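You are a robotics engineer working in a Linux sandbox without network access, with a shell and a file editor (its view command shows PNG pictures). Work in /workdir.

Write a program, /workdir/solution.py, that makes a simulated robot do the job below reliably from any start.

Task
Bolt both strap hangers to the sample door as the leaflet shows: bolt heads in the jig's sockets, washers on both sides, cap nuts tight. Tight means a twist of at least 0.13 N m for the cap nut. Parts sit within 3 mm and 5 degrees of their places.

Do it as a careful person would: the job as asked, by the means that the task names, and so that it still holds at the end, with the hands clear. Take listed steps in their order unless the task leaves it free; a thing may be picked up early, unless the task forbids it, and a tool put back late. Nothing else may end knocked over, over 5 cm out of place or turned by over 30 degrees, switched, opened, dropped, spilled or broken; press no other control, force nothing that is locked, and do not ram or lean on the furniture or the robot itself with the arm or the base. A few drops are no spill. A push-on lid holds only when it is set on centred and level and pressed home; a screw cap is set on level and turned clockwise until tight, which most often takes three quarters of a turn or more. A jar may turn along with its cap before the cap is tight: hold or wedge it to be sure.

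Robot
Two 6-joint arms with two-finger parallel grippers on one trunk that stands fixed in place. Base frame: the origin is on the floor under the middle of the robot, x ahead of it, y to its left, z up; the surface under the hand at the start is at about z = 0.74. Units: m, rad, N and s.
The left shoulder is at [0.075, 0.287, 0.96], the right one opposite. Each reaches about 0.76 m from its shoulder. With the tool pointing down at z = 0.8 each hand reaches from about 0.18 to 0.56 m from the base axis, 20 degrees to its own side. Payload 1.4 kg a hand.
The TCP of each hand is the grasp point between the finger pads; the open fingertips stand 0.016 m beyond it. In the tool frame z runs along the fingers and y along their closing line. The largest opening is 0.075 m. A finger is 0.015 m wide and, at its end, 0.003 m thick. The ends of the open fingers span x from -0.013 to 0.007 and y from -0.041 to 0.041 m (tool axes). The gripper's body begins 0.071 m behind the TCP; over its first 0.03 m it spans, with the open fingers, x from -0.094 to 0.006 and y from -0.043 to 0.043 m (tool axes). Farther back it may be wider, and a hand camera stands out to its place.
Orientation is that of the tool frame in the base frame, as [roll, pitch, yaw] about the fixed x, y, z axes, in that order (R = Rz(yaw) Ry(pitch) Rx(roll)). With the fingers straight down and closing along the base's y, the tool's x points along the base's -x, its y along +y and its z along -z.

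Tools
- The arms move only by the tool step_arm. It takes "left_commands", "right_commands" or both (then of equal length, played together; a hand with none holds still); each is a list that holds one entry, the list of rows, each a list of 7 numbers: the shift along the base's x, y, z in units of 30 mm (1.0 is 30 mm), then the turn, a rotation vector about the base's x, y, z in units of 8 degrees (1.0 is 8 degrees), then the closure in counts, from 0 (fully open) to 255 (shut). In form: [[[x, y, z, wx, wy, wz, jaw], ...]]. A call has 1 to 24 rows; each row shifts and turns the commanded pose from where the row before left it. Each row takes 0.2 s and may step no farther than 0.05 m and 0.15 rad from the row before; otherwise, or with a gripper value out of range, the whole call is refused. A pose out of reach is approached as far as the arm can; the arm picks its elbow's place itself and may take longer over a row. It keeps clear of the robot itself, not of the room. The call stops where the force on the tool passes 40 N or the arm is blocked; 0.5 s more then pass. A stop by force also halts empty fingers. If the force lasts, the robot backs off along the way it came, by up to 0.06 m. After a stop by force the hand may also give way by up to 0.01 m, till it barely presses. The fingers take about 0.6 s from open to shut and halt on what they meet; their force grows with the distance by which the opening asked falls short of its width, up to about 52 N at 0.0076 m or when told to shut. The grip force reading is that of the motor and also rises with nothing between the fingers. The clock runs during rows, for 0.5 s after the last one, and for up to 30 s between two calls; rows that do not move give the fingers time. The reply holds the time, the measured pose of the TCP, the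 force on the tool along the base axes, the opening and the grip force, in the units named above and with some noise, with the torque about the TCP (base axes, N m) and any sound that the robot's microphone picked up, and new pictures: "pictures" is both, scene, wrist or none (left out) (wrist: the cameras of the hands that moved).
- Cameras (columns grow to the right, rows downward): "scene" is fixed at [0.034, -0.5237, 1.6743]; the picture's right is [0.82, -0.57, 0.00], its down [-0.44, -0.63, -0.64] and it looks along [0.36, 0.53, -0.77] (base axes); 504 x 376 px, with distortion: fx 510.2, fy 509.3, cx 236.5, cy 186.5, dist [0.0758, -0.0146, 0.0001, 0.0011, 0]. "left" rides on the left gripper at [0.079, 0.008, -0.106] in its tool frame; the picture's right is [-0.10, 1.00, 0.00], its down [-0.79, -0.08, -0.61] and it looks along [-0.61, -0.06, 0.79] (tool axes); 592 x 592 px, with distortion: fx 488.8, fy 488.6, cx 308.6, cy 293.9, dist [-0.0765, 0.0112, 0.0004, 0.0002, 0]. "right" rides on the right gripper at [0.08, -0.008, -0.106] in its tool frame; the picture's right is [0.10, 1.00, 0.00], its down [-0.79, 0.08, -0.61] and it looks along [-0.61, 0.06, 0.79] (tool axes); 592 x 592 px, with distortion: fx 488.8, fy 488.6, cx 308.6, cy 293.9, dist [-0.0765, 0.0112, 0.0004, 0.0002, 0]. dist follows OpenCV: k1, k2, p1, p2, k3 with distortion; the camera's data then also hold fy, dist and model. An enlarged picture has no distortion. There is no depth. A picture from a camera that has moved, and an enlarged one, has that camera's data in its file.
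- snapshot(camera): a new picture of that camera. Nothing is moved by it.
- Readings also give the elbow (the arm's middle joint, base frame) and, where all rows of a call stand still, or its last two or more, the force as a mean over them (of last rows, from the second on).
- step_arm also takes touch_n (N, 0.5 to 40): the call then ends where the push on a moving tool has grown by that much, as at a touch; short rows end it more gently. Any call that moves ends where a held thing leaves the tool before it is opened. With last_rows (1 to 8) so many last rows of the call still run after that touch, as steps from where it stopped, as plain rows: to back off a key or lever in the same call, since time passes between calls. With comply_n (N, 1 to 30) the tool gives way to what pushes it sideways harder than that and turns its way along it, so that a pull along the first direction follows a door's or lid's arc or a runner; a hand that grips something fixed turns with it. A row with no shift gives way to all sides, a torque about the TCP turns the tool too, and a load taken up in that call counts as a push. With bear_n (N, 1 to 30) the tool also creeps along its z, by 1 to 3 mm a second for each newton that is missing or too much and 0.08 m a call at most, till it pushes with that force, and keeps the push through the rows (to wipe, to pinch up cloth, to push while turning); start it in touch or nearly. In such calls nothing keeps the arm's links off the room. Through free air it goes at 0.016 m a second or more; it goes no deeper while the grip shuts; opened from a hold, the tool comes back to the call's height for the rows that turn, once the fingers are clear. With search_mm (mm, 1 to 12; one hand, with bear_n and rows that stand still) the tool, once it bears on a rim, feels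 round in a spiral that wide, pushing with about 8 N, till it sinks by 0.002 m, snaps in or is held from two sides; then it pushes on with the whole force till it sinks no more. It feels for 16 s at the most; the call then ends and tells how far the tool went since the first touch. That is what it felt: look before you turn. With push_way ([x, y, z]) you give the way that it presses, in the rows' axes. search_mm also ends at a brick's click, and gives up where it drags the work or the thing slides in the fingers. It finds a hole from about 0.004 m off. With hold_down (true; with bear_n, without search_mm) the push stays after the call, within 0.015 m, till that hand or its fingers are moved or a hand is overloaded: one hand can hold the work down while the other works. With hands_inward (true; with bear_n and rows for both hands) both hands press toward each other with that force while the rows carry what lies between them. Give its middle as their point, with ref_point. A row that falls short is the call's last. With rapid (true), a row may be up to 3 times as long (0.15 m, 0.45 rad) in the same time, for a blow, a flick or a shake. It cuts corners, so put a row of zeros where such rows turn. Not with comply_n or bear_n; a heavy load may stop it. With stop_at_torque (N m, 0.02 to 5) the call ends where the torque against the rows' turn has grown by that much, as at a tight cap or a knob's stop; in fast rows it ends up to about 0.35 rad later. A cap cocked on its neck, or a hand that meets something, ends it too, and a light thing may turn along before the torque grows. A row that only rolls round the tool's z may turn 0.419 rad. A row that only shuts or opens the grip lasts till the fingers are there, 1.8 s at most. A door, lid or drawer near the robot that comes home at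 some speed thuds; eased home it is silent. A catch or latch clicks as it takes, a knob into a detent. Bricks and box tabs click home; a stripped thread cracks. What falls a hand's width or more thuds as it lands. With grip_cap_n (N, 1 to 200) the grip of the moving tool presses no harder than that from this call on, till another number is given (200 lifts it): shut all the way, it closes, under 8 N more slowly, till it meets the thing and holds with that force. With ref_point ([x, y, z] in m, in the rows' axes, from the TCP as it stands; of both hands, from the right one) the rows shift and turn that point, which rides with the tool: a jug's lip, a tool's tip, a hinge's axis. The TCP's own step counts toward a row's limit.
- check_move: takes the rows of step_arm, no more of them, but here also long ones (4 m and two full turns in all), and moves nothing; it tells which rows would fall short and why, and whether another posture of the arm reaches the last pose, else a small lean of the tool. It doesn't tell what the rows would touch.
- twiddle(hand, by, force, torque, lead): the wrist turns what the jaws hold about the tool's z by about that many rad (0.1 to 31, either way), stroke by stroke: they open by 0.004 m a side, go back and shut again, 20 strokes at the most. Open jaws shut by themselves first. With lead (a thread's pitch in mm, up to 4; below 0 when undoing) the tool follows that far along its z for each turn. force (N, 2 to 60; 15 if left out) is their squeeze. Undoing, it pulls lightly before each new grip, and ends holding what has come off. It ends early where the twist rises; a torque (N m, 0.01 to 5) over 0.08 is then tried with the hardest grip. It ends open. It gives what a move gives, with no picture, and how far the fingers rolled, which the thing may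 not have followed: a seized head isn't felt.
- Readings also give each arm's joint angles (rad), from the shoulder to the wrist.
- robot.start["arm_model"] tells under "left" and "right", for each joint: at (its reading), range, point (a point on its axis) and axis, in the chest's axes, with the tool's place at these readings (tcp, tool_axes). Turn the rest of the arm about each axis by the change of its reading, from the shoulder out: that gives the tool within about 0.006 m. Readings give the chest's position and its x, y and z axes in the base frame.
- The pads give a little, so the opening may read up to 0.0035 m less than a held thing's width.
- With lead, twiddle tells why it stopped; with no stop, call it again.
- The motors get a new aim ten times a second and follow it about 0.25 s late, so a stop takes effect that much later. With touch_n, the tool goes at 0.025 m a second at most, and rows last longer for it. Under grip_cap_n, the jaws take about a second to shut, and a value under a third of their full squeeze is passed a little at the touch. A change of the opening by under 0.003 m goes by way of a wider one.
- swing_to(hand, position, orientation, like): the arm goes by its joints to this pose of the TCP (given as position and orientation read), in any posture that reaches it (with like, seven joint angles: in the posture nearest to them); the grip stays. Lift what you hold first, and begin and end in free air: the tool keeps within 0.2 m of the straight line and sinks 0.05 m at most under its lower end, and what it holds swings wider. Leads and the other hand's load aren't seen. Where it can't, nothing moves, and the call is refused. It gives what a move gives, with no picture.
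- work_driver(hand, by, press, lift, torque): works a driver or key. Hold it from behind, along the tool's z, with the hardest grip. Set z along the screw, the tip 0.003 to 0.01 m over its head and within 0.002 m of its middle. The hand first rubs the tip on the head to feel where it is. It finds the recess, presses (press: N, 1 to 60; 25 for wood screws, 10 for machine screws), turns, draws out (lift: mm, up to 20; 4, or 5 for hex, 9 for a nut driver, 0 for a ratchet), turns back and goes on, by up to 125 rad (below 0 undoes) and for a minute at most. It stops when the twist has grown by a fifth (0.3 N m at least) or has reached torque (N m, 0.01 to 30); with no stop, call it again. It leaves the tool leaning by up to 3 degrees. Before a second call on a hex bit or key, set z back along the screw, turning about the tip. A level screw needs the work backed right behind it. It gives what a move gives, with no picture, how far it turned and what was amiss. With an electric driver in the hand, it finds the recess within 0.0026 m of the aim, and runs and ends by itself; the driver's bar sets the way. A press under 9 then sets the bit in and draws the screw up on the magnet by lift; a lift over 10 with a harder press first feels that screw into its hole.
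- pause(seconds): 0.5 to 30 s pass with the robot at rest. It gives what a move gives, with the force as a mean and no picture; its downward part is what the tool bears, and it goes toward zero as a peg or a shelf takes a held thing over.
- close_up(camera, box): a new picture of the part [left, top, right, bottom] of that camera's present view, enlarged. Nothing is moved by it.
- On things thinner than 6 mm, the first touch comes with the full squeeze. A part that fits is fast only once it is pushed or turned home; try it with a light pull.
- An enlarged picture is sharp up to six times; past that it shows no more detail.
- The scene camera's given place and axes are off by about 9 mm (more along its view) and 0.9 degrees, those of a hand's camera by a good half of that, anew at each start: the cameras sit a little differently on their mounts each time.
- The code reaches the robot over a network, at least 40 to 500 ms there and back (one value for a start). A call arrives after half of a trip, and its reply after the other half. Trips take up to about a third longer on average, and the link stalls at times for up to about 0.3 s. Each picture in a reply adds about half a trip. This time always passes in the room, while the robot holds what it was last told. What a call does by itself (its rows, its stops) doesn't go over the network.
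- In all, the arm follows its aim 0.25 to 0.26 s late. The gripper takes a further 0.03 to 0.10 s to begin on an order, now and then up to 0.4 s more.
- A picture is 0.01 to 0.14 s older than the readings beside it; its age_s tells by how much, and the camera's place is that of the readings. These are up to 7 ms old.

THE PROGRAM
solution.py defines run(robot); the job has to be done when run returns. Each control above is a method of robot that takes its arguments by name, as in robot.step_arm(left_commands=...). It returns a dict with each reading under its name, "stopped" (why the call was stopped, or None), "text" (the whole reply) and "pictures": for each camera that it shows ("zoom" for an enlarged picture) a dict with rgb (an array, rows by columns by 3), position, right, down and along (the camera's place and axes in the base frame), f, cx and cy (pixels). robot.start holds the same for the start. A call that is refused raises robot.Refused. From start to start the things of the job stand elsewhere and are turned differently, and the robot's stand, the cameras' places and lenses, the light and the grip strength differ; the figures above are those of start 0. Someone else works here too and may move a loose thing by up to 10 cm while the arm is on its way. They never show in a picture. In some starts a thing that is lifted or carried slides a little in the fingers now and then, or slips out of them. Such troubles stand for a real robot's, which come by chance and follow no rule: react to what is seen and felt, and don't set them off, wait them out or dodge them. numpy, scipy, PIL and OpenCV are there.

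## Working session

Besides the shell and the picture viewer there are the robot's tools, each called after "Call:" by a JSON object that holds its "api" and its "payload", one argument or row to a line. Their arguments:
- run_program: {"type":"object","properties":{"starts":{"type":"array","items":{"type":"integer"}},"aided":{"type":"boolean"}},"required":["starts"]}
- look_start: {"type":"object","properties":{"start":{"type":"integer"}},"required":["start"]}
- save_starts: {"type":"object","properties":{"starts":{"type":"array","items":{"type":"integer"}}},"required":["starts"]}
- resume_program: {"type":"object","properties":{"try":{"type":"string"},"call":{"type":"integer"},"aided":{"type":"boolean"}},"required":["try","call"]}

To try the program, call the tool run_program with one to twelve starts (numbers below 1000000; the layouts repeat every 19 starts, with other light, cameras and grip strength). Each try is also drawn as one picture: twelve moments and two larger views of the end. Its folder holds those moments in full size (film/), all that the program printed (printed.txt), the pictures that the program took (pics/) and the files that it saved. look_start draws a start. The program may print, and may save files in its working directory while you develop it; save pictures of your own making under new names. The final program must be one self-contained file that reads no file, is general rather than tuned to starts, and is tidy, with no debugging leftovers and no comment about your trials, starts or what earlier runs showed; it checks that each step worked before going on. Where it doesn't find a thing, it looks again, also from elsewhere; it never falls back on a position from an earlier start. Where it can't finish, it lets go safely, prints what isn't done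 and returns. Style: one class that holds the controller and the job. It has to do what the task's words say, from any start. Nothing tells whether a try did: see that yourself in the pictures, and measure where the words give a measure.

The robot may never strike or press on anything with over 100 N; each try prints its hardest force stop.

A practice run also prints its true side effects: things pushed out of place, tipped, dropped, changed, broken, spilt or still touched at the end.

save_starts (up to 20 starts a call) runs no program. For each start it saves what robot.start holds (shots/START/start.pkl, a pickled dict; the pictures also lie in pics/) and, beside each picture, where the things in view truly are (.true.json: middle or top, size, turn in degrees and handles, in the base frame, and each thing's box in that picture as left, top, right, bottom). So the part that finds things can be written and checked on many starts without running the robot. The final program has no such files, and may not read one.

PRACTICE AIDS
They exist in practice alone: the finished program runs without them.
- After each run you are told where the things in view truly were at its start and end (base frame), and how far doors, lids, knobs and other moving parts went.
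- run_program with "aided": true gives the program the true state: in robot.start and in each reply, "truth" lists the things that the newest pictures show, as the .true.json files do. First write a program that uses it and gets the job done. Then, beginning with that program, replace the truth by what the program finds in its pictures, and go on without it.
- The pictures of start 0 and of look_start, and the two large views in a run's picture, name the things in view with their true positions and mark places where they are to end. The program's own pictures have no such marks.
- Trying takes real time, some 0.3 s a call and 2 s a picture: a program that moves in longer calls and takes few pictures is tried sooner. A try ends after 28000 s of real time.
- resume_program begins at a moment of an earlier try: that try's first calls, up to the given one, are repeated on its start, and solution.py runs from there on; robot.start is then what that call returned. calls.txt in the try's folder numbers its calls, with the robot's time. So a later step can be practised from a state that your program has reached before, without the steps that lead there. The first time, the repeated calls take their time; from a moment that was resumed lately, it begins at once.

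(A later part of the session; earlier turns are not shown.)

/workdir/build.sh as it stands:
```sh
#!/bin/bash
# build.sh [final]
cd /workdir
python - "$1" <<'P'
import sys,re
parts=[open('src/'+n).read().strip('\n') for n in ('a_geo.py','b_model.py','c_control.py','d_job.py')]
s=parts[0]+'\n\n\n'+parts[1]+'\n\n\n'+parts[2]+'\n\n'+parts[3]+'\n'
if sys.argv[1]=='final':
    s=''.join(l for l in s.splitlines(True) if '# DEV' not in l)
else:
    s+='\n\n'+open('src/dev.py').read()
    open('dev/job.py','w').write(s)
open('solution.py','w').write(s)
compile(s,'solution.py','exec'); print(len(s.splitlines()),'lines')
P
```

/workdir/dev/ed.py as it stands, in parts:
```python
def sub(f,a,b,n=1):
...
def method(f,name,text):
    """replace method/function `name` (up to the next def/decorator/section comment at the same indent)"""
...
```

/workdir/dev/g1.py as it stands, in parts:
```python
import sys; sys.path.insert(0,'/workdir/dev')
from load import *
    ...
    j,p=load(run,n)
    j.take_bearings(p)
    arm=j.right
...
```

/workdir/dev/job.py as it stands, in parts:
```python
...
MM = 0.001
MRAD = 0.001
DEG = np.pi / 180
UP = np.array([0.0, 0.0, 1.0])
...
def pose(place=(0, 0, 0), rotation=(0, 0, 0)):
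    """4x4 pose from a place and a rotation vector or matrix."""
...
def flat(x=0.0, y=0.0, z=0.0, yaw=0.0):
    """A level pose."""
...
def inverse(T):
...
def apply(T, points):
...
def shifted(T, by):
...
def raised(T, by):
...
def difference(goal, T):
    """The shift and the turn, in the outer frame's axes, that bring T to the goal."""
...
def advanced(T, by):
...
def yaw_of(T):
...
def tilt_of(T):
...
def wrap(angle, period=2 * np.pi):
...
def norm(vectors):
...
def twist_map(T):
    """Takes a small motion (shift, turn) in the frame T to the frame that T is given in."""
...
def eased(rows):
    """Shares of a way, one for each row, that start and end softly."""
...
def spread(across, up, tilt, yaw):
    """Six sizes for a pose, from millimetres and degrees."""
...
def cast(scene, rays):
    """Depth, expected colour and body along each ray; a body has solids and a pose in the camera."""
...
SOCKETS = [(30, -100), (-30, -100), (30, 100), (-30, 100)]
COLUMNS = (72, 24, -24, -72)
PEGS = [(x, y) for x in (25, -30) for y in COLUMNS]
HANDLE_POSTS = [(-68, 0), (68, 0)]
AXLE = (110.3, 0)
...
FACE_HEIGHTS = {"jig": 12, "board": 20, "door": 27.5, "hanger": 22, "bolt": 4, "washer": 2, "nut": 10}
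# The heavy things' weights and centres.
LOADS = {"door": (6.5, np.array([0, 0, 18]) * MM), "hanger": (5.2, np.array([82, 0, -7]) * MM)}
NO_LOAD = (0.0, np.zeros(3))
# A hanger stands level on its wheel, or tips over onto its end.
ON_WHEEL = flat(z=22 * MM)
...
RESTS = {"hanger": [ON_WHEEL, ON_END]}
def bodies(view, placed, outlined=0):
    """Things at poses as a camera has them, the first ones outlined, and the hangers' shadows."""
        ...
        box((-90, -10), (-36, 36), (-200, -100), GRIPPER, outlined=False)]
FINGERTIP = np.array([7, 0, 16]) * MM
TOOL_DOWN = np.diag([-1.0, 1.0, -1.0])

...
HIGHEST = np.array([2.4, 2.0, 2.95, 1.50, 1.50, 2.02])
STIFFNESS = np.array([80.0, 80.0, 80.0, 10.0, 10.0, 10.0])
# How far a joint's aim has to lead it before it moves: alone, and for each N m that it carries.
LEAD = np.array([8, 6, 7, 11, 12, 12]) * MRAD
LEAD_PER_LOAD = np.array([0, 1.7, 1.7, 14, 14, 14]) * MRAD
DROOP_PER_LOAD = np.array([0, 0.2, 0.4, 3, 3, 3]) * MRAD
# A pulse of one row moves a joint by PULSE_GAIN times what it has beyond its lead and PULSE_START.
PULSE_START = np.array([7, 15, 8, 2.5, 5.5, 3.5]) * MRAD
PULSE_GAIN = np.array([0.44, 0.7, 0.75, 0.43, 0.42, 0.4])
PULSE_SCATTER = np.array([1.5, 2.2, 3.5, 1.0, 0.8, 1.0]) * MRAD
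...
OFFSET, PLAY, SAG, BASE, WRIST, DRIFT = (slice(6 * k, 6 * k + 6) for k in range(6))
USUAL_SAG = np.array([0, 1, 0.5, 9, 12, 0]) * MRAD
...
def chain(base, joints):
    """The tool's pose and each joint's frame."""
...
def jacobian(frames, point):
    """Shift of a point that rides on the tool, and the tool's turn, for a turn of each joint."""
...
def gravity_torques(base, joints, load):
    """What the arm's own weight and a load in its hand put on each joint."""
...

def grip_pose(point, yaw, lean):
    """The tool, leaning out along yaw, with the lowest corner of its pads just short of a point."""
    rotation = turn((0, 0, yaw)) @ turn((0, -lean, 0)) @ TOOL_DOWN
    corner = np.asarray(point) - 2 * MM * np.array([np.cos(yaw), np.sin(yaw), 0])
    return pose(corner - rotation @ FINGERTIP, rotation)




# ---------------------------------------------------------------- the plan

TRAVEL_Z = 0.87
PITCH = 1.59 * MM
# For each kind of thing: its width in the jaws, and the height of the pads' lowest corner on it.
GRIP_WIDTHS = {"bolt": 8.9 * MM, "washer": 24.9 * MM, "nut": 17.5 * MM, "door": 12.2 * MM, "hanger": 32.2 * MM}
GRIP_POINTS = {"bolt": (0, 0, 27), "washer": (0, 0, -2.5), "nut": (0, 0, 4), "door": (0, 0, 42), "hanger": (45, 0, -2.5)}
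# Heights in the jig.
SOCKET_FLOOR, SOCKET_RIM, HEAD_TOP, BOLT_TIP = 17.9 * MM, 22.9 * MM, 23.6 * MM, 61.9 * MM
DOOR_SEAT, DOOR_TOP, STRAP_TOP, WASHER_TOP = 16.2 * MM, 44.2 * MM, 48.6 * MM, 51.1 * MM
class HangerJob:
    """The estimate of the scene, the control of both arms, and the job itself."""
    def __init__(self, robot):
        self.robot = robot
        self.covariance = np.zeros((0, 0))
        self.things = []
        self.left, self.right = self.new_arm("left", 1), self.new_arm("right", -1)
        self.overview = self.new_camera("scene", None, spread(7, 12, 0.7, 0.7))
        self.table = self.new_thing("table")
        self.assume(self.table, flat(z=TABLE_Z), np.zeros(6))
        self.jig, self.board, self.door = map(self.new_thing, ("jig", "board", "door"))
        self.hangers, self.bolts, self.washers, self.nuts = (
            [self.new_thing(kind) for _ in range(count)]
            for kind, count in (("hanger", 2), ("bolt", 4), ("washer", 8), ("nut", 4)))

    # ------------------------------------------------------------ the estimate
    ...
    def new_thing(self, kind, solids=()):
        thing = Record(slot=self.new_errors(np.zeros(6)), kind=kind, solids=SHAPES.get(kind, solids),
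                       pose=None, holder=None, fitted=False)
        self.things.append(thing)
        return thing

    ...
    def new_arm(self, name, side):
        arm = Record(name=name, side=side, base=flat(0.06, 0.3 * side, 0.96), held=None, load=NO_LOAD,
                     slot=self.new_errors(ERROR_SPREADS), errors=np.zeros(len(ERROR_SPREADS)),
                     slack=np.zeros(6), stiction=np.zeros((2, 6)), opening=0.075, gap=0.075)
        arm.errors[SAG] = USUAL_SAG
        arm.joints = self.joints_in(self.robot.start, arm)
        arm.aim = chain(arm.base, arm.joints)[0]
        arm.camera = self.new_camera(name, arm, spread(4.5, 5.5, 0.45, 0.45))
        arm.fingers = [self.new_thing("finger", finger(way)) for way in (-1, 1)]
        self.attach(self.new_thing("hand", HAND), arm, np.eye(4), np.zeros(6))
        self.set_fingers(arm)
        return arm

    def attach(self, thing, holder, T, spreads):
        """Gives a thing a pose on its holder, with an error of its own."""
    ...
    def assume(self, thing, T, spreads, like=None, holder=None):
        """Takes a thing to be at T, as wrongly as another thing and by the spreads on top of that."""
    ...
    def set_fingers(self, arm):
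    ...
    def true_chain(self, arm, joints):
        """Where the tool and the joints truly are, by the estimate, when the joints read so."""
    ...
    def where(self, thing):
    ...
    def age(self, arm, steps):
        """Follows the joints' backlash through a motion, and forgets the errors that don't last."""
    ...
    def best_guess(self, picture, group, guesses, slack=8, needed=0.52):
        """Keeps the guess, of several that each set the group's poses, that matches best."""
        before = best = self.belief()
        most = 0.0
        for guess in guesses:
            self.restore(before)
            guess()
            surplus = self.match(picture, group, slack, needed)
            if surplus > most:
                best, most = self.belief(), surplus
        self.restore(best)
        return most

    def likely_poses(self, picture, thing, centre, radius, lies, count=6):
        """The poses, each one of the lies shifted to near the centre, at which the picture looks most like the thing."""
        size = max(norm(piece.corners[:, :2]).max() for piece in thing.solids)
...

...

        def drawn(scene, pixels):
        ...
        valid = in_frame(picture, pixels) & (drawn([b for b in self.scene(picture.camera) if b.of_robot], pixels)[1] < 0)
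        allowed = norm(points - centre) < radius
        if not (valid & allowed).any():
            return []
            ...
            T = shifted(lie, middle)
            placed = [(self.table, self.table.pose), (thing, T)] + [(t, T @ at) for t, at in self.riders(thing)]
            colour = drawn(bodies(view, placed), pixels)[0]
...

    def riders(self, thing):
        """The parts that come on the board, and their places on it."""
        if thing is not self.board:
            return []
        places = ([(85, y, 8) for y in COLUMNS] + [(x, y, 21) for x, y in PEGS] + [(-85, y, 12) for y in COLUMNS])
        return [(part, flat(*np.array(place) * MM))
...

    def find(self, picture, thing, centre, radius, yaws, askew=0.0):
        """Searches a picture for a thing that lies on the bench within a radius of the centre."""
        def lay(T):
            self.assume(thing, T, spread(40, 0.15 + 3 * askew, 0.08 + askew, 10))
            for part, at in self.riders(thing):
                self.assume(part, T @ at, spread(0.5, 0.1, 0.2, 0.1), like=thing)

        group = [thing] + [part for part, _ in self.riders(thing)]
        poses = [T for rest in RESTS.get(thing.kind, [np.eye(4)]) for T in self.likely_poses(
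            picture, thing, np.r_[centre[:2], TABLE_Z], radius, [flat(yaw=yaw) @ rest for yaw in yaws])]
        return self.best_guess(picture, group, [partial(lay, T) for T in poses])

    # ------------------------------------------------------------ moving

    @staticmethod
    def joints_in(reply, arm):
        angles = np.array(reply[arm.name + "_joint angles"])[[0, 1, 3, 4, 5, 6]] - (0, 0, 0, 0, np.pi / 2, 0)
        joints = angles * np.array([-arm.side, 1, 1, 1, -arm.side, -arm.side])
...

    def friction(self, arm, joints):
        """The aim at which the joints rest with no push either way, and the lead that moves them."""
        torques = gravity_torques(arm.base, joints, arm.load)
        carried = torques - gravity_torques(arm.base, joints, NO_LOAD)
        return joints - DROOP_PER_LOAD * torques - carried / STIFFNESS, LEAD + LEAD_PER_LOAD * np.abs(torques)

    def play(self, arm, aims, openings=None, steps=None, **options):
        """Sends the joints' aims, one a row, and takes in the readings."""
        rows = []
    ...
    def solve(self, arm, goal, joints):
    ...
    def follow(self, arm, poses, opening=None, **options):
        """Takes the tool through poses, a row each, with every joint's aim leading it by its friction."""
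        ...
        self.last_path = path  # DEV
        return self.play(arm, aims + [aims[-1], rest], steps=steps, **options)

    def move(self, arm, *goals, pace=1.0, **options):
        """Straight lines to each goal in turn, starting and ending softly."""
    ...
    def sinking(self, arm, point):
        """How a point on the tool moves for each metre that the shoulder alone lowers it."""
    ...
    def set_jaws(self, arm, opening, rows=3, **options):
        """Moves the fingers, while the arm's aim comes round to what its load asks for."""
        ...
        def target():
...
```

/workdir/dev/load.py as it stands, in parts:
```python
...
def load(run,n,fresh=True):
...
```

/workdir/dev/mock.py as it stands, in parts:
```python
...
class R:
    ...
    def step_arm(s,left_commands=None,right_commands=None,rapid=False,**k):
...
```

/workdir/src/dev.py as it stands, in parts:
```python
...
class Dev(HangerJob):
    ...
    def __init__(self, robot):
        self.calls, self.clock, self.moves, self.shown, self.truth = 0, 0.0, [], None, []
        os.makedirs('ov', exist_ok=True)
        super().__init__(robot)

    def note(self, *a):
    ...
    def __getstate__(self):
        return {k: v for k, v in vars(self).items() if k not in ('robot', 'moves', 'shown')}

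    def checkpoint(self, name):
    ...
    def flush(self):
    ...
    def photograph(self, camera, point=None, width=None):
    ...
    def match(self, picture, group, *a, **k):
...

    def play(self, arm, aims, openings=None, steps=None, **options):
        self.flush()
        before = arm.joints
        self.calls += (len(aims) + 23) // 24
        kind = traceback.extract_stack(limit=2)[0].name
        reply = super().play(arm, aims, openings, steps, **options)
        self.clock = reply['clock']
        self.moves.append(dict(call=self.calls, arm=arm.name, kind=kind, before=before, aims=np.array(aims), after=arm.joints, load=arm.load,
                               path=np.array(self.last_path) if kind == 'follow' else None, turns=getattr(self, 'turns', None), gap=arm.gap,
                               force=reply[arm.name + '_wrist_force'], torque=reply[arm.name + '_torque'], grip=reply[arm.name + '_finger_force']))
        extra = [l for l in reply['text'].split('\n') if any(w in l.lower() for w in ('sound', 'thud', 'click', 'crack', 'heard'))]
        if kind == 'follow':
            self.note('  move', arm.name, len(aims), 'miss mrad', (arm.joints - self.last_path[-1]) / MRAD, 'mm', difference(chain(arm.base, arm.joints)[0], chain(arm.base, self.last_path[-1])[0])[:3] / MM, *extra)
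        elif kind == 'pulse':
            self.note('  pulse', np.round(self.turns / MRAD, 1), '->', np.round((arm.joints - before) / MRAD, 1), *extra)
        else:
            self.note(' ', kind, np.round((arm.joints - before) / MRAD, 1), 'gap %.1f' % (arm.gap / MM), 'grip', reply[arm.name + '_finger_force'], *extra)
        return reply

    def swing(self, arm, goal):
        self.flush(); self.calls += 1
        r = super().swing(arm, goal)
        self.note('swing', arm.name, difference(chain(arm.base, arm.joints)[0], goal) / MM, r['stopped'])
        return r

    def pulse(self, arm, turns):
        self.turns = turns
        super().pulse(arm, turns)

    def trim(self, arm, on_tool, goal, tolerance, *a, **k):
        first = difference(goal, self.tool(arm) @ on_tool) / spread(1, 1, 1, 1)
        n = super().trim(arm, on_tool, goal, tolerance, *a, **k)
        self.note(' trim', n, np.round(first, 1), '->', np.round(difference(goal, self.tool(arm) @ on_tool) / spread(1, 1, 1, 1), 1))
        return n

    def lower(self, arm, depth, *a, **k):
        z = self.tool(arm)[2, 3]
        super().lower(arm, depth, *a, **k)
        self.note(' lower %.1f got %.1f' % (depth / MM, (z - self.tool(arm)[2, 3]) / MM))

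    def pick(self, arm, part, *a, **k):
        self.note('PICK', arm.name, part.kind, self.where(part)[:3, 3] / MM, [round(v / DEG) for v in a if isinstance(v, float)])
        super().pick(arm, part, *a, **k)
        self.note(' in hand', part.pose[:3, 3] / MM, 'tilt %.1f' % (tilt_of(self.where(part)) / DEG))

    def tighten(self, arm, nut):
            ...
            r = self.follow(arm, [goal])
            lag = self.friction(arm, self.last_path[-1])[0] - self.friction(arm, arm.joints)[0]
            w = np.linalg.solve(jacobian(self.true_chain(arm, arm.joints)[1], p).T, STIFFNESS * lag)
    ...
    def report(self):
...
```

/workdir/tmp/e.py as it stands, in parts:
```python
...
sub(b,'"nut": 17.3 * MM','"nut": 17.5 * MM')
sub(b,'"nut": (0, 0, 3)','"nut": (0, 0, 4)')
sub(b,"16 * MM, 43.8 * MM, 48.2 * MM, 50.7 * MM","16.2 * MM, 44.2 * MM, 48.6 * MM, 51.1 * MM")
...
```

```bash
cd /workdir && grep -vE "^[0-9]+ [0-9]+s   (pic|pulse|lower)|trim" runs/015_start2/log.txt | cut -c1-190 | awk '/PICK.*nut/{f=1} f' | sed -n '1,32p;150,215p'; grep -n -A32 "def screw_down" runs/015_start2/solution.py
```

```text
41 66s PICK right nut [ 324.44 -152.81  751.8 ] [29, 24]
42 71s   move right 20 miss mrad [-0.11 -2.18  0.78  8.85 -1.44  3.43] mm [-2.   -0.69 -0.13]
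45 75s   move right 7 miss mrad [-1.88 -2.46 -5.66  1.79 -6.93 -7.47] mm [1.84 1.44 1.84]
47 77s  lower 10.2 got 9.4
48 79s   set_jaws [ 1.3 -0.6  0.   0.3 -0.2 -0.5] gap 16.5 grip 33.6
50 82s   move right 7 miss mrad [-0.79  0.3   3.95  3.62  0.28 -3.78] mm [-2.   -1.73 -1.26]
50 82s  in hand [ 8.   -0.03 20.05] tilt 0.8
51 86s   move right 18 miss mrad [ 2.1  -3.53  7.89  0.49  6.5   8.07] mm [-2.   -0.6  -0.77]
53 88s   move right 4 miss mrad [-0.04  2.49  1.58  6.52 -0.34 -5.08] mm [-1.9  -1.11 -2.16]
137 177s  lower 6.8 got 0.9
138 177s NUT set [-0.47 -0.41 43.98  5.77 -9.26 58.72] [-0.36 -0.1   0.01  0.3  -0.47 65.22]
139 180s   move right 12 miss mrad [-2.43 -6.43 -2.67  6.95 -4.59 -6.39] mm [ 0.28 -0.73  3.66]
139 180s 518, 0.916, 0.0, 1.131, 0.681, 1.744, 0.527]
right_elbow: [0.259, -0.1859, 1.1211]
right joints allow a turn about the tool's z of: [1.396, -2.618]
chest position: [-0.0, 0.0002, 0.9598]
chest axes: [[1.0, 0.0, 0.0], [0.0, 1.0, 0.0], [0.0, 0.0, 1.0]]
140 180s NUT turned 0 [ -0.35   0.22  43.89   0.66 -12.97   1.52] [-0.22 -0.04  0.16  0.2   0.29 66.12]
141 182s   set_jaws [-1.9  0.1 -1.5  0.4 -0.5 -0.1] gap 31.9 grip 0.1
142 185s   move right 12 miss mrad [-0.   -2.33 -2.1   3.69  6.66  4.51] mm [ 0.43 -0.83  1.49]
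143 185s NUT free 0 [ 0.26  0.13 43.73  6.17 -4.5   0.34] [-0.2  -0.11  0.11 -0.57  1.65 66.28]
146 190s   set_jaws [ 0.2  0.4 -1.4  0.7  0.   0.2] gap 16.5 grip 38.1
147 193s   move right 12 miss mrad [-0.97 -9.33  3.08  1.12 -3.64 -6.86] mm [ 0.03 -0.17  3.77]
147 193s [-0.03, 0.04, -0.01]
148 193s NUT turned 1 [  0.4   -0.57  43.68   8.06 -11.56 -58.54] [-0.16 -0.01  0.21  2.04  1.05 67.17]
149 195s   set_jaws [-0.6 -1.1  0.2  0.6 -0.4  0.2] gap 32.5 grip 0.2
150 198s   move right 12 miss mrad [-1.29 -7.45  0.08  1.1   3.79  5.49] mm [ 1.07 -0.72  3.68]
151 198s NUT free 1 [  0.07  -0.31  43.51   8.01  -0.9  -59.56] [ 0.01  0.09  0.17  0.77 -1.42 70.32]
155 203s   set_jaws [-0.4 -0.2 -0.3 -0.8 -0.8 -0. ] gap 16.8 grip 33.0
156 206s   move right 12 miss mrad [ 0.38 -9.79  3.31  4.81 -8.99 -8.17] mm [-1.51  0.76  3.67]
156 206s [0.06, 0.04, 0.07]
157 206s NUT turned 2 [   0.36   -0.26   43.8    15.82   -7.2  -116.68] [ 0.17  0.08  0.35  0.32 -1.16 75.02]
```

```bash
cd /workdir && wc -l runs/015_start2/log.txt; grep -E "NUT|\[-?0\.[0-9]+, |PICK|FAIL|Error|stop" runs/015_start2/log.txt | cut -c1-170 | awk 'NR<14 || NR%6==0' | head -50; tail -22 runs/015_start2/log.txt | cut -c1-200; ls runs/015_start2/ov/*.jpg | tail -12
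```

```text
332 runs/015_start2/log.txt
15 32s PICK right bolt [ 506.72 -222.75  748.06] [10, 24]
41 66s PICK right nut [ 324.44 -152.81  751.8 ] [29, 24]
138 177s NUT set [-0.47 -0.41 43.98  5.77 -9.26 58.72] [-0.36 -0.1   0.01  0.3  -0.47 65.22]
right_elbow: [0.259, -0.1859, 1.1211]
chest position: [-0.0, 0.0002, 0.9598]
chest axes: [[1.0, 0.0, 0.0], [0.0, 1.0, 0.0], [0.0, 0.0, 1.0]]
140 180s NUT turned 0 [ -0.35   0.22  43.89   0.66 -12.97   1.52] [-0.22 -0.04  0.16  0.2   0.29 66.12]
143 185s NUT free 0 [ 0.26  0.13 43.73  6.17 -4.5   0.34] [-0.2  -0.11  0.11 -0.57  1.65 66.28]
147 193s [-0.03, 0.04, -0.01]
148 193s NUT turned 1 [  0.4   -0.57  43.68   8.06 -11.56 -58.54] [-0.16 -0.01  0.21  2.04  1.05 67.17]
151 198s NUT free 1 [  0.07  -0.31  43.51   8.01  -0.9  -59.56] [ 0.01  0.09  0.17  0.77 -1.42 70.32]
156 206s [0.06, 0.04, 0.07]
157 206s NUT turned 2 [   0.36   -0.26   43.8    15.82   -7.2  -116.68] [ 0.17  0.08  0.35  0.32 -1.16 75.02]
170 228s [-0.07, 0.07, 0.07]
184 250s [0.07, 0.02, 0.04]
199 274s [0.01, -0.01, 0.02]
221 305s [0.07, -0.03, 0.04]
230 318s   move right 12 miss mrad [ -3.9   -5.78   4.73  -4.4  -20.74  -7.68] mm [-0.29  1.08  1.69]
230 318s [0.1, -0.06, 0.04]
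231 318s NUT turned 11 [  0.92   0.19  41.02  -7.58 -12.54  61.29] [-0.07 -0.06  0.64  1.74  2.16 88.71]
231 318s   pic 231 right f771 finger:0.86 table:0.84 nut:0.71[,0.2,0.5,-0.3]
232 320s   set_jaws [-2.3  0.2 -1.5 -0.  -1.9  0.1] gap 31.6 grip 0.1
233 323s   move right 12 miss mrad [-2.04  0.42 -9.33  9.29  4.39  3.52] mm [ 1.22 -1.28  1.98]
234 323s NUT free 11 [ 1.02 -0.02 40.66  0.7  -8.4  59.4 ] [-0.1  -0.17  0.51 -0.5   3.38 90.14]
234 323s   pic 234 right f784 finger:0.88 table:0.83 nut:0.72[,0.2,-0.8,-0.1]
235 325s   pulse [ 0.   4.9  0.  -5.  -4.  -6.2] -> [ 0.1  9.1 -0.8 -0.6 -5.6 -8.5]
236 326s   pulse [ 0.  -3.7  0.  -3.1  0.  -2.6] -> [-1.5 -2.4  1.3 -1.9 -2.8 -3.6]
236 326s  trim 2 [ 0.4  0.7 -2.2  0.3 -0.1  0.4] -> [ 0.7  0.5  1.1  0.1 -0.3 -0.3]
237 327s   set_jaws [-0.9  0.5 -1.5  3.5 -0.3 -0.2] gap 16.8 grip 36.6
238 329s   set_jaws [ 0.   0.6 -1.4  0.6  0.   0.1] gap 31.6 grip 0.1
239 331s   move right 5 miss mrad [-3.09  4.31 -7.12  7.49 -0.22 -8.97] mm [ 0.83 -1.77 -0.47]
239 331s jig (array([559.51,  52.48, 739.98]), np.float64(-0.4))
239 331s board (array([ 418.09, -210.37,  740.03]), np.float64(9.0))
239 331s door (array([444.26, 340.18, 739.98]), np.float64(-7.6))
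239 331s hanger (array([712.48, 371.03, 762.03]), np.float64(93.3))
239 331s hanger (array([796.87, 375.45, 761.98]), np.float64(93.2))
239 331s left offset [  6.84   1.35   8.42  -8.38  38.36 -12.38] sag [ 0.    0.9   0.74  8.91 11.97 -0.  ] base [ -1.35   3.2    1.65   3.74 -14.74   0.61] mount [  5.38   0.48 -10.14   0.49   7.06  -
239 331s right offset [  7.26   1.8   -1.44  40.31  34.51 -16.14] sag [ 0.    0.61  0.83 10.15 15.38  0.03] base [  5.73   2.37  -1.07  -3.25 -14.84   0.58] mount [-2.29  3.91  4.28 -9.41 -6.92 -0.48]
239 331s CHECKPOINT end
runs/015_start2/ov/0185.jpg
runs/015_start2/ov/0188.jpg
runs/015_start2/ov/0192.jpg
runs/015_start2/ov/0195.jpg
runs/015_start2/ov/0200.jpg
runs/015_start2/ov/0203.jpg
runs/015_start2/ov/0208.jpg
runs/015_start2/ov/0211.jpg
runs/015_start2/ov/0222.jpg
runs/015_start2/ov/0225.jpg
runs/015_start2/ov/0231.jpg
runs/015_start2/ov/0234.jpg
```

```bash
cd /workdir && for s in 1 20 23 24; do echo "== $s"; grep -E "PICK.*door|SETBACK|sunk|RESULT|FAILED|Error" runs/016_start$s/log.txt | awk '/PICK.*door/{f=1} f' | cut -c1-220 | head -14; done; grep -h "held thing" runs/*/log.txt | cut -c1-250
```

```text
== 1
268 422s PICK left door [404.24 351.48 739.94] [-14, 24]
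276 433s SETBACK the left arm was stopped: stopped in row 7 (left hand): the held thing left the tool; the commanded pose is now the measured one
282 443s PICK left door [403.03 352.42 740.83] [-13, 24]
315 488s sunk [ 0.31 -0.01 -5.21  0.02  0.19  0.17]
342 520s RESULT door True [ 0.99 -0.86  0.14  0.04  0.1   0.11]
387 599s RESULT hanger False [-0.   -0.    0.04  0.    0.01 -0.  ]
390 609s SETBACK a hanger is not where it was
401 631s FAILED Traceback (most recent call last):
== 20
271 426s PICK left door [403.53 350.36 739.95] [-13, 24]
311 479s sunk [ 1.52 -0.64 -4.94 -0.4  -0.62  0.04]
397 597s RESULT door False [-0.  0.  0.  0.  0.  0.]
448 682s RESULT hanger True [-1.79 -1.86 -0.24 -0.01 -0.06  1.08]
461 704s SETBACK the right arm was stopped: stopped in row 7 (right hand): the arm was blocked; the commanded pose is now the measured one
496 781s SETBACK a hanger is not where it was
525 828s SETBACK a hanger is not where it was
554 874s SETBACK a hanger is not where it was
558 879s FAILED Traceback (most recent call last):
    raise RuntimeError(f"a {part.kind} could not be fitted")
RuntimeError: a hanger could not be fitted
== 23
380 534s PICK left door [523.72 356.84 739.99] [-2, 24]
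505 713s sunk [12.53 -3.76  2.31 -0.98 -2.39  0.28]
614 865s sunk [ 9.36 -3.93 -0.73 -1.78 -4.86  0.2 ]
723 1012s sunk [11.72 -3.27  1.17 -2.37 -4.09  0.12]
832 1153s sunk [ 2.31 -0.71 -6.46 -1.67 -1.49  0.02]
885 1217s RESULT door True [-0.48  0.83  0.35  0.03  0.06 -0.02]
936 1301s RESULT hanger True [-1.48 -0.41 -0.01  0.1  -0.15 -0.62]
1044 1448s sunk [5.15 3.22 1.59 2.   0.01 0.13]
1068 1479s sunk [ 0.4  -0.96 -9.84  0.07  0.98  0.02]
1077 1491s RESULT hanger True [ 0.29  0.57  0.4  -0.01 -0.17  0.4 ]
1091 1516s SETBACK the left arm was stopped: stopped in row 7 (left hand): the arm was blocked; the commanded pose is now the measured one
1109 1551s SETBACK the left arm was stopped: stopped in row 7 (left hand): the arm was blocked; the commanded pose is now the measured one
1154 1636s SETBACK a hanger is not where it was
1163 1650s SETBACK the left arm was stopped: stopped in row 15 (left hand): the arm was blocked; the commanded pose is now the measured one
== 24
278 406s PICK left door [510.79 349.38 739.96] [-6, 24]
403 573s sunk [ 6.52 -2.47  1.32 -0.01 -0.81  0.24]
512 725s sunk [13.62 -4.74  3.02 -1.22 -4.01  0.18]
621 876s sunk [ 42.22 -23.43   3.89  -5.92 -11.27   0.08]
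730 1030s sunk [ 30.82 -18.39  -1.64  -4.75  -8.74  -0.24]
839 1183s sunk [ 23.35 -13.07  -0.86  -3.81  -7.    -0.08]
839 1183s SETBACK a door does not go into its place
861 1204s sunk [ 3.71 -2.07 -6.69 -0.1  -0.16  0.11]
946 1313s RESULT door False [-0.  0.  0.  0. -0. -0.]
962 1337s SETBACK the left arm was stopped: stopped in row 7 (left hand): the arm was blocked; the commanded pose is now the measured one
979 1369s SETBACK the left arm was stopped: stopped in row 9 (left hand): the arm was blocked; the commanded pose is now the measured one
1006 1418s SETBACK the left arm was stopped: stopped in row 9 (left hand): the arm was blocked; the commanded pose is now the measured one
1036 1471s SETBACK the left arm was stopped: stopped in row 7 (left hand): the arm was blocked; the commanded pose is now the measured one
1043 1485s FAILED Traceback (most recent call last):
RuntimeError: the left arm was stopped: stopped in row 4 (left hand): the held thing left the tool; the commanded pose is now the measured one
RuntimeError: the left arm was stopped: stopped in row 11 (left hand): the held thing left the tool; the commanded pose is now the measured one
RuntimeError: the left arm was stopped: stopped in row 17 (left hand): the held thing left the tool; the commanded pose is now the measured one
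276 433s SETBACK the left arm was stopped: stopped in row 7 (left hand): the held thing left the tool; the commanded pose is now the measured one
54 85s SETBACK the right arm was stopped: stopped in row 18 (right hand): the held thing left the tool; the commanded pose is now the measured one
```

```bash
cd /workdir && for f in $(grep -l "held thing" runs/*/log.txt); do echo "== $f"; grep -B32 "held thing" $f | grep -E "^[0-9]+ [0-9]+s" | tail -9 | cut -c1-170; done; awk '$1>=311 && $1<=340' runs/016_start20/log.txt | cut -c1-150
```

```text
== runs/013_start12/log.txt
40 78s   pulse [-4.6  0.   0.   7.8  0.   0. ] -> [-4.8  0.2  0.6 15.8 -0.6  0.5]
41 79s   pulse [ 0.   0.   0.  -8.4 -1.9 -3.5] -> [ -0.8  -0.5  -0.4 -17.1  -0.2  -1.6]
42 80s   pulse [ 0.   0.   0.   9.8 -4.7 -2. ] -> [-1.2  0.1  0.2  9.5 -4.9 -2.7]
42 80s  trim 4 [ 3.6 -4.1  4.9  0.1 -1.  -0.4] -> [ 1.2  1.2 -0.  -0.1  0.1  0.1]
43 83s   move left 7 miss mrad [ 2.2  -6.81  6.53 -2.4   0.12  6.57] mm [-0.5   1.39  2.11]
44 83s  trim 0 [-0.2  3.  -1.3 -0.1 -0.   0.2] -> [-0.2  3.  -1.3 -0.1 -0.   0.2]
44 83s   pic 44 left f489 finger:0.87 table:0.63 hanger:0.74[-0.2,0.2,-0.3]
45 85s   set_jaws [ 0.7 -0.4 -1.   4.   0.2  2. ] gap 13.9 grip 0.2
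46 85s FAILED Traceback (most recent call last):
== runs/015_start0/log.txt
307 455s  lower 6.4 got 5.1
307 455s  trim 0 [-0.6  0.1 -1.3 -0.2  0.5 -0.3] -> [-0.6  0.1 -1.3 -0.2  0.5 -0.3]
308 457s   set_jaws [ 1.5 -0.1  0.   0.1  1.   1. ] gap 13.7 grip 51.8
309 457s   pic 309 left f489 finger:0.88 table:0.83 door:0.73[-0.2,0.1,-0.3]
310 459s   move left 7 miss mrad [ 0.63 -5.68 -5.7  16.65  0.78 -0.75] mm [-0.95 -0.1   2.32]
310 459s  in hand [26.42 -0.26 54.92] tilt 0.2
312 459s FAILED Traceback (most recent call last):
== runs/015_start3/log.txt
63 107s   pic 63 left f489 finger:0.00(no) table:0.76 door:0.61[-0.,,0.1,-0.,]
64 109s   lower [-0.9 14.5  0.3  0.6 -2.  -1.4] gap 28.1 grip 0.1
64 109s  lower 5.2 got 6.4
64 109s  trim 0 [ 0.4 -0.5  1.2 -0.3 -0.2 -0.3] -> [ 0.4 -0.5  1.2 -0.3 -0.2 -0.3]
65 111s   set_jaws [-1.  -0.   0.1 -0.  -0.3 -0.7] gap 13.8 grip 57.2
66 111s   pic 66 left f489 finger:0.00(no) table:0.84 door:0.68[-0.1,0.2,-0.1]
67 114s   move left 7 miss mrad [-0.19  5.89 -8.52 -0.98  1.3   0.79] mm [ 2.46  0.2  -0.05]
67 114s  in hand [21.39 -0.26 54.22] tilt 0.2
69 114s FAILED Traceback (most recent call last):
== runs/016_start1/log.txt
271 428s   move left 4 miss mrad [-1.75  6.88 -5.71  5.73 -1.53  4.33] mm [-0.01 -0.19 -1.23]
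272 428s  trim 0 [-0.7  0.4  0.3 -0.1 -0.2  0.4] -> [-0.7  0.4  0.3 -0.1 -0.2  0.4]
272 428s   pic 272 left f489 finger:0.89 table:0.77 door:0.58[-0.2,0.1,-0.2]
273 431s   lower [-2.  17.4  0.1 -0.  -1.2  0. ] gap 28.6 grip 0.0
273 431s  lower 6.7 got 5.7
273 431s  trim 0 [-1.8  0.1 -0.9 -0.1  0.   0.3] -> [-1.8  0.1 -0.9 -0.1  0.   0.3]
274 433s   set_jaws [-1.7 -0.2 -0.3 -0.3  0.5 -1.5] gap 13.8 grip 51.2
275 433s   pic 275 left f489 finger:0.91 table:0.76 door:0.67[0.,0.3,0.5]
276 433s SETBACK the left arm was stopped: stopped in row 7 (left hand): the held thing left the tool; the commanded pose is now the measured one
== runs/016_start23/log.txt
49 80s   lower [-0.2 15.1  1.6 -3.  -1.1  0.5] gap 25.2 grip 0.1
49 80s  lower 8.2 got 7.4
49 80s  trim 0 [-0.1 -0.1 -0.8 -0.   0.2 -0.1] -> [-0.1 -0.1 -0.8 -0.   0.2 -0.1]
50 83s   set_jaws [ 0.8 -0.7 -0.2  0.7  1.4 -0.8] gap 8.0 grip 33.2
51 83s   pic 51 right f1130 finger:0.85 table:0.74 bolt:0.64[-0.,,0.2,0.5]
52 85s   move right 7 miss mrad [-0.41  7.24  2.85  2.04 -1.08 -0.65] mm [-2.3  -0.29 -4.66]
53 85s  in hand [16.68  0.19 43.09] tilt 1.1
53 85s   pic 53 right f1436 finger:0.86 table:0.74 bolt:0.86[,0.,-0.1,0.2] bolt:0.84[-0.,-0.1,0.1] bolt:0.85[,0.,-0.1,0.,] bolt:0.85[,0.,-0.1,-0.,] bolt:0.85[,0.,-0.1,0.,
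54 85s SETBACK the right arm was stopped: stopped in row 18 (right hand): the held thing left the tool; the commanded pose is now the measured one
311 479s sunk [ 1.52 -0.64 -4.94 -0.4  -0.62  0.04]
311 479s   pic 311 left f489 finger:0.85 table:0.00(no) door:0.74[,0.,,0.1,-0.,]
312 481s   pulse [0.  0.  0.  6.2 1.  0. ] -> [ 0.6 -0.7 -0.3  3.6  2.4  0.2]
312 481s  trim 1 [-1.6  0.6  0.   0.4  0.6 -0. ] -> [-0.9  0.3 -0.3  0.3  0.5 -0. ]
313 482s   lower [  0.7   0.8   5.7 -33.7   0.7  -0.4] gap 13.9 grip 50.5
314 484s   lower [  0.2   3.3  -0.5 -19.5  -2.8  -0.2] gap 13.9 grip 51.1
315 486s   lower [-0.3  1.7  0.  -7.4 -3.5  0.3] gap 13.9 grip 51.7
315 486s  lower 9.0 got 0.7
316 486s   pic 316 left f489 finger:0.81 table:0.00(no) door:0.62[,0.1,-0.,,0.,]
317 486s   pic 317 right f489 finger:0.87 table:0.78 door:0.68[,0.,-0.3,-0.7]
318 486s   pic 318 scene f1229 table:0.56 door:0.51[,0.,,0.,-0.1]
319 489s   pulse [  0.  -17.6  24.5  34.9   2.7   1.3] -> [  0.3 -18.7  21.2   8.1   1.2   1.3]
320 491s   pulse [ 0.   2.4  0.  29.9  3.6  0. ] -> [ 1.  -0.1 -0.   4.9  2.  -2. ]
321 493s   pulse [ 0.   2.6  0.  25.1  3.2  0. ] -> [-0.2 -0.2 -0.2  1.7  2.1 -1.5]
322 494s   pulse [ 0.   3.   0.  23.5  1.4  2.3] -> [-1.6 -0.2  0.1  1.6 -0.2 -3.4]
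322 494s  trim 4 [-13.6   7.1   0.    1.5   3.   -0.1] -> [-6.   3.3 -2.1  1.2  2.  -0.3]
323 496s   lower [  0.2   4.    0.1 -29.1  -0.1  -0.1] gap 13.9 grip 50.3
324 498s   lower [  0.7   1.8   1.3 -12.8  -3.6  -0.3] gap 13.9 grip 50.8
325 500s   lower [ -1.2   3.7  -1.4 -12.   -4.9  -0.1] gap 13.9 grip 51.2
325 500s  lower 9.0 got 1.1
326 500s   pic 326 left f489 finger:0.85 table:0.00(no) door:0.63[,0.,-0.,0.]
327 500s   pic 327 right f489 finger:0.86 table:0.80 door:0.67[,0.,-0.2,-0.3]
328 500s   pic 328 scene f1229 table:0.59 door:0.47[,0.3,0.,-0.,]
329 503s   pulse [  0.  -22.4  30.3  48.8   5.5   7.1] -> [ -1.4 -31.9  14.9   4.9  -0.2   7.9]
330 505s   pulse [ 0.   5.6 21.6 38.7  5.   1.1] -> [ -1.6  -1.6  11.4   7.  -15.4   8.5]
331 507s   pulse [ 0.  12.4  0.  40.7 16.7 -7.9] -> [-0.8 -0.4 -0.4  3.5  1.9  2.6]
332 508s   pulse [  0.   13.1   0.   37.6  15.1 -10.5] -> [ 2.3  0.4  0.8  2.6  0.2 -2.8]
332 508s  trim 4 [-18.2   9.4   0.    2.2   4.4  -0.4] -> [-11.5   2.1  -7.5   0.8   4.3   0.2]
333 510s   lower [  0.7   1.3  -0.  -32.7  -0.6  -0. ] gap 13.9 grip 50.8
334 512s   lower [  0.    8.9   0.6 -32.3   0.5   0.1] gap 13.9 grip 51.7
335 514s   lower [ -0.2  10.8  -0.1 -40.2  -0.8   0.5] gap 13.9 grip 51.0
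335 514s  lower 9.0 got 2.7
336 514s   pic 336 left f489 finger:0.91 table:0.00(no) door:0.63[,0.,-0.,0.]
337 514s   pic 337 right f489 finger:0.86 table:0.83 door:0.63[-0.1,0.,,0.2]
338 514s   pic 338 scene f1229 table:0.58 door:0.40[-0.3,0.,-0.2]
339 517s   pulse [  0.  -46.3  55.5  95.   17.3  -7.2] -> [  0.3 -49.1  32.3  12.5  14.8 -10.1]
340 519s   pulse [ 0.  -3.3 34.5 71.6  4.   3.1] -> [ 0.9 -0.4 35.3  0.9  7.4  3.9]
```

```bash
cd /workdir && mkdir -p old && cp -r src old/src_016 && cat > tmp/e1.py <<'E'
import sys; sys.path.insert(0,'/workdir/dev')
from ed import *
sub(b,'"door": (6.5,','"door": (5.5,')
sub(b,'''LEAD = np.array([8, 6, 7, 11, 12, 12]) * MRAD
LEAD_PER_LOAD = np.array([0, 1.7, 1.7, 14, 14, 14]) * MRAD
DROOP_PER_LOAD = np.array([0, 0.2, 0.4, 3, 3, 3]) * MRAD''','''LEAD = np.array([8.5, 6.2, 7.2, 10, 11.5, 11.5]) * MRAD
LEAD_PER_LOAD = np.array([0, 1.8, 1.55, 12, 12, 12]) * MRAD
DROOP_PER_LOAD = np.array([0, 0.3, 0.7, 1, 3, 3]) * MRAD''')
sub(b,'PULSE_START = np.array([7, 15, 8, 2.5, 5.5, 3.5]) * MRAD','PULSE_START = np.array([7, 14, 8, 3.5, 6, 4]) * MRAD')
sub(b,'PULSE_GAIN = np.array([0.44, 0.7, 0.75, 0.43, 0.42, 0.4])','PULSE_GAIN = np.array([0.44, 0.7, 0.75, 0.5, 0.42, 0.4])')
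sub(b,'''def grip_pose(point, yaw, lean):''','''def ramp(sizes):
    """By how much the aims lead, row by row and beyond friction, to start joints off and turn them so far."""
    kick = PULSE_START + 4 * MRAD
    return [np.maximum(0.3 * sizes, kick), np.clip(kick, 0.7 * sizes, sizes), sizes, sizes]


def heading_of(tool):
    """The way in which a hand leans out, or would."""
    return np.arctan2(-tool[0, 1], tool[1, 1])


def grip_pose(point, yaw, lean):''')
sub(b,'''



# ---------------------------------------------------------------- the plan''','''

# ---------------------------------------------------------------- the plan''')
sub(b,'"nut": (0, 0, 4)','"nut": (0, 0, 3)')
open(b,'a').write('''

def on_bolts(height):
    return [flat(x * MM, y * MM, height) for x, y in SOCKETS]


# The leaflet's steps: what is fitted, and its places in the jig.
STEPS = [("bolt", on_bolts(SOCKET_FLOOR)), ("washer", on_bolts(HEAD_TOP)), ("door", [flat(-45 * MM, 0, DOOR_SEAT)]),
         ("hanger", [flat(0, y * MM, DOOR_TOP) for y in (-100, 100)]),
         ("washer", on_bolts(STRAP_TOP)), ("nut", on_bolts(WASHER_TOP))]
''')
sub(b,'''HANDLE_POSTS =''','''ON_BOARD = ([("bolt", (85, y, 8)) for y in COLUMNS] + [("washer", (x, y, 21)) for x, y in PEGS]
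            + [("nut", (-85, y, 12)) for y in COLUMNS])
HANDLE_POSTS =''')
sub(b,'''# The heavy things' weights''','''# The heights of the faces on which something may come to lie.
SHELVES = {"table": (0,), "jig": (12,), "door": (17.5, 27.5)}
# The heavy things' weights''')

sub(c,'''        self.hangers, self.bolts, self.washers, self.nuts = (
            [self.new_thing(kind) for _ in range(count)]
            for kind, count in (("hanger", 2), ("bolt", 4), ("washer", 8), ("nut", 4)))
''','''        self.hangers = [self.new_thing("hanger") for _ in range(2)]
        for kind, place in ON_BOARD:
            self.new_thing(kind).on_board = flat(*np.array(place) * MM)
''')
sub(c,'pose=None, holder=None, fitted=False)','pose=None, holder=None, on_board=None, place=None)')
sub(c,'''        """Keeps the guess, of several that each set the group's poses, that matches best."""''','''        """Keeps the best matching of several guesses at the group's poses, favouring the earlier ones."""''')
sub(c,'            if surplus > most:\n','            if surplus > 1.15 * most:\n')
method(c,'riders','''
    def riders(self, thing):
        """The parts that are still on the board, and their places on it."""
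        return [(part, part.on_board) for part in self.things if thing is self.board and part.on_board is not None]
''')
sub(c,'''        allowed = norm(points - centre) < radius
''','''        allowed = (norm(points - centre) < radius) & (np.abs(self.heights(points) - centre[2]) < 6 * MM)
''')
sub(c,'''    def likely_poses(self''','''    def heights(self, points):
        """How high the things that stand still reach, over or under each point."""
        eye = pose((0.5, 0, 100), TOOL_DOWN)
        rays = apply(inverse(eye), points.reshape(-1, 3))
        depth = cast(bodies(inverse(eye), [(t, t.pose) for t in self.standing()]), rays / rays[:, 2:])[0]
        return eye[2, 3] - depth.reshape(points.shape[:-1])

    def likely_poses(self''')
sub(c,'placed = [(self.table, self.table.pose), (thing, T)]','placed = [(self.table, flat(z=centre[2])), (thing, T)]')
method(c,'take_bearings','''
    def standing(self):
        return [thing for thing in self.things if thing.solids and thing.pose is not None and not thing.holder]

    def take_bearings(self, picture, without=()):
        """Matches the hand's own fingers and all that stands still."""
        if picture.camera.holder:
            self.match(picture, picture.camera.holder.fingers)
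        self.match(picture, [thing for thing in self.standing() if thing not in without], slack=40, needed=0.3)
''')
method(c,'look','''
    def look(self, camera, *group, at=None, width=None):
        """Takes a picture and tells whether the group shows near where it should be."""
        picture = self.photograph(camera, at, width)
        self.take_bearings(picture, group)
        return bool(group) and self.match(picture, group) > 0
''')
method(c,'find','''
    def find(self, picture, thing, centre, radius, yaws, askew=0.0):
        """Searches a picture for a thing within a radius of the centre; one that may lie askew may lie on others."""
        def lay(T):
            self.assume(thing, T, spread(0, 0, 0.08 + askew, 0.08 + askew))
            self.doubt(thing, spread(40, 0.15 + min(3 * askew, 4), 0, 10), inverse(T) @ flat(*T[:3, 3]))
            for part, at in self.riders(thing):
                self.assume(part, T @ at, spread(0.5, 0.1, 0.2, 0.1), like=thing)

        supports = self.standing() if askew else [self.table]
        poses = [T for support in supports for height in SHELVES.get(support.kind, ())
                 for rest in RESTS.get(thing.kind, [np.eye(4)])
                 for T in self.likely_poses(picture, thing, np.r_[centre[:2], support.pose[2, 3] + height * MM],
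                                            radius, [flat(yaw=yaw) @ rest for yaw in yaws])]
        return self.best_guess(picture, [thing] + [part for part, _ in self.riders(thing)],
                               [partial(lay, T) for T in poses])
''')
method(c,'doubt','''
    def doubt(self, thing, spreads, about=np.eye(4)):
        """Adds to the error of a thing's pose, about a frame on the thing."""
        self.covariance[thing.slot, thing.slot] += twist_map(about) * spreads ** 2 @ twist_map(about).T
''')
method(c,'friction','''
    def friction(self, arm, joints):
        """The aim at which the joints rest with no push either way, and the lead that moves them."""
        tool, frames = self.true_chain(arm, joints)
        own = gravity_torques(arm.base, joints, NO_LOAD)
        carried = -jacobian(frames, apply(tool, arm.load[1]))[2] * arm.load[0]
        return joints - DROOP_PER_LOAD * own - carried / STIFFNESS, LEAD + LEAD_PER_LOAD * np.abs(own + carried)
''')
method(c,'play','''
    def play(self, arm, aims, openings=None, steps=None, **options):
        """Sends the joints' aims, one a row, and takes in the readings."""
        openings, before = [arm.opening] * len(aims) if openings is None else openings, arm.joints
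        for first in range(0, len(aims), 24):
            poses = [arm.aim] + [chain(arm.base, joints)[0] for joints in aims[first:first + 24]]
            rows = [[*map(float, difference(aim, last) / np.repeat([30 * MM, 8 * DEG], 3)),
                     float(np.clip(255 * (1 - opening / WIDE_OPEN), 0, 255))]
                    for last, aim, opening in zip(poses, poses[1:], openings[first:])]
            reply = self.robot.step_arm(**{arm.name + "_commands": [rows]}, rapid=True, **options)
            arm.aim, arm.aimed, arm.opening = poses[-1], aims[first + len(rows) - 1], openings[first + len(rows) - 1]
            arm.joints = self.joints_in(reply, arm)
            stop = reply["stopped"] or (np.abs(arm.aimed - arm.joints).max() > 0.2 and "it fell short")
            if stop:
                arm.aim, arm.aimed = chain(arm.base, arm.joints)[0], arm.joints
                break
        self.reply = reply  # DEV
        self.age(arm, [arm.joints - before] if steps is None or stop else steps)
        if abs(reply[arm.name + "_finger_gap"] - arm.gap) > 0.25 * MM:
            arm.gap = reply[arm.name + "_finger_gap"]
            self.set_fingers(arm)
        if stop and "stop_at_torque" not in options:
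            raise RuntimeError(f"the {arm.name} arm was stopped: {stop}")
        return reply
''')
sub(c,'opening=0.075, gap=0.075','opening=WIDE_OPEN, gap=WIDE_OPEN')
sub(b,'FINGERTIP =','WIDE_OPEN = 75 * MM\nFINGERTIP =')
sub(c,'return self.play(arm, aims + [aims[-1], rest], steps=steps, **options)','return self.play(arm, aims + [aims[-1], aims[-1], rest], steps=steps, **options)')
method(c,'pulse','''
    def pulse(self, arm, turns):
        """Turns joints by a little: by a short push past their friction, or else by a held one."""
        rest, lead = self.friction(arm, arm.joints)
        before, ways, sizes = arm.joints, np.sign(turns), np.abs(turns)
        learnt = (ways > 0).astype(int), np.arange(6)
        lead = lead + arm.stiction[learnt]
        short = sizes < 9 * MRAD
        pushes = [] if short.all() else [np.where(short, 0, lead + push) for push in ramp(sizes)[:-1]]
        pushes.append(lead + np.where(short, PULSE_START + sizes / PULSE_GAIN, sizes))
        self.play(arm, [rest + ways * push for push in pushes] + [rest + turns])
        lacking = np.clip(sizes - ways * (arm.joints - before), -4 * MRAD, 4 * MRAD)
        arm.stiction[learnt] += np.where(short, 0.2 / PULSE_GAIN, 0.5) * lacking
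        arm.stiction = np.clip(arm.stiction, -8 * MRAD, 14 * MRAD)
''')
method(c,'lower','''
    def lower(self, arm, depth):
        """Lowers the tool by the shoulder alone, so that it presses only lightly on what it meets.

        Where the tool stays short, the push is tried a little harder.
        """
        tool, frames = self.true_chain(arm, arm.joints)
        lever, way = -jacobian(frames, tool[:3, 3])[2, 1], np.sign(depth) * np.eye(6)[1]
        rest, lead = self.friction(arm, arm.joints)
        start, whole, done = arm.joints, abs(depth) / lever, 0.0
        for extra in np.array([0, 5, 10]) * MRAD:
            self.play(arm, [rest + way * (done + lead + extra + push) for push in ramp(whole - done)]
                      + [rest + way * whole])
            done = way @ (arm.joints - start)
            if (whole - done) * lever < 1.8 * MM:
                break
''')
E
python tmp/e1.py && cat > src/d_job.py <<'E'
    # ------------------------------------------------------------ reaching

    def other(self, arm):
        return self.right if arm is self.left else self.left

    @staticmethod
    def bearing(arm, point):
        return np.arctan2(point[1] - arm.base[1, 3], point[0] - arm.base[0, 3])

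    def elbow_at(self, arm, goal):
        """How far the elbow is bent at a goal; 0 where the arm can't get there with room to spare."""
        joints = self.solve(arm, goal, np.array([self.bearing(arm, goal[:3, 3]), 0.8, 1.4, 0.3, 0, 0]))
        miss = difference(goal, self.true_chain(arm, joints)[0])
        return joints[2] if norm(miss) < 0.003 and (np.abs(joints) < HIGHEST - 0.05).all() else 0

    def grip_point(self, part, T=None):
        return apply(self.where(part) if T is None else T, np.array(GRIP_POINTS[part.kind]) * MM)

    def heading(self, arm, part, T):
        """The way in which the hand leans out over a part at T: along a long one, else away from the shoulder."""
        return yaw_of(T) if part.kind in LOADS else self.bearing(arm, T[:3, 3])

    def lean_for(self, arm, part, T):
        """The least lean with which the arm grips a part at T with its elbow well bent."""
        heading = self.heading(arm, part, T) + 30 * DEG * (part.kind in SIX_SIDED)
        for lean in np.arange(15, 41, 3):
            goal = grip_pose(self.grip_point(part, T), heading, lean * DEG)
            if self.elbow_at(arm, goal) > np.interp(lean, (27, 39), (1.1, 0.8)):
                return lean * DEG
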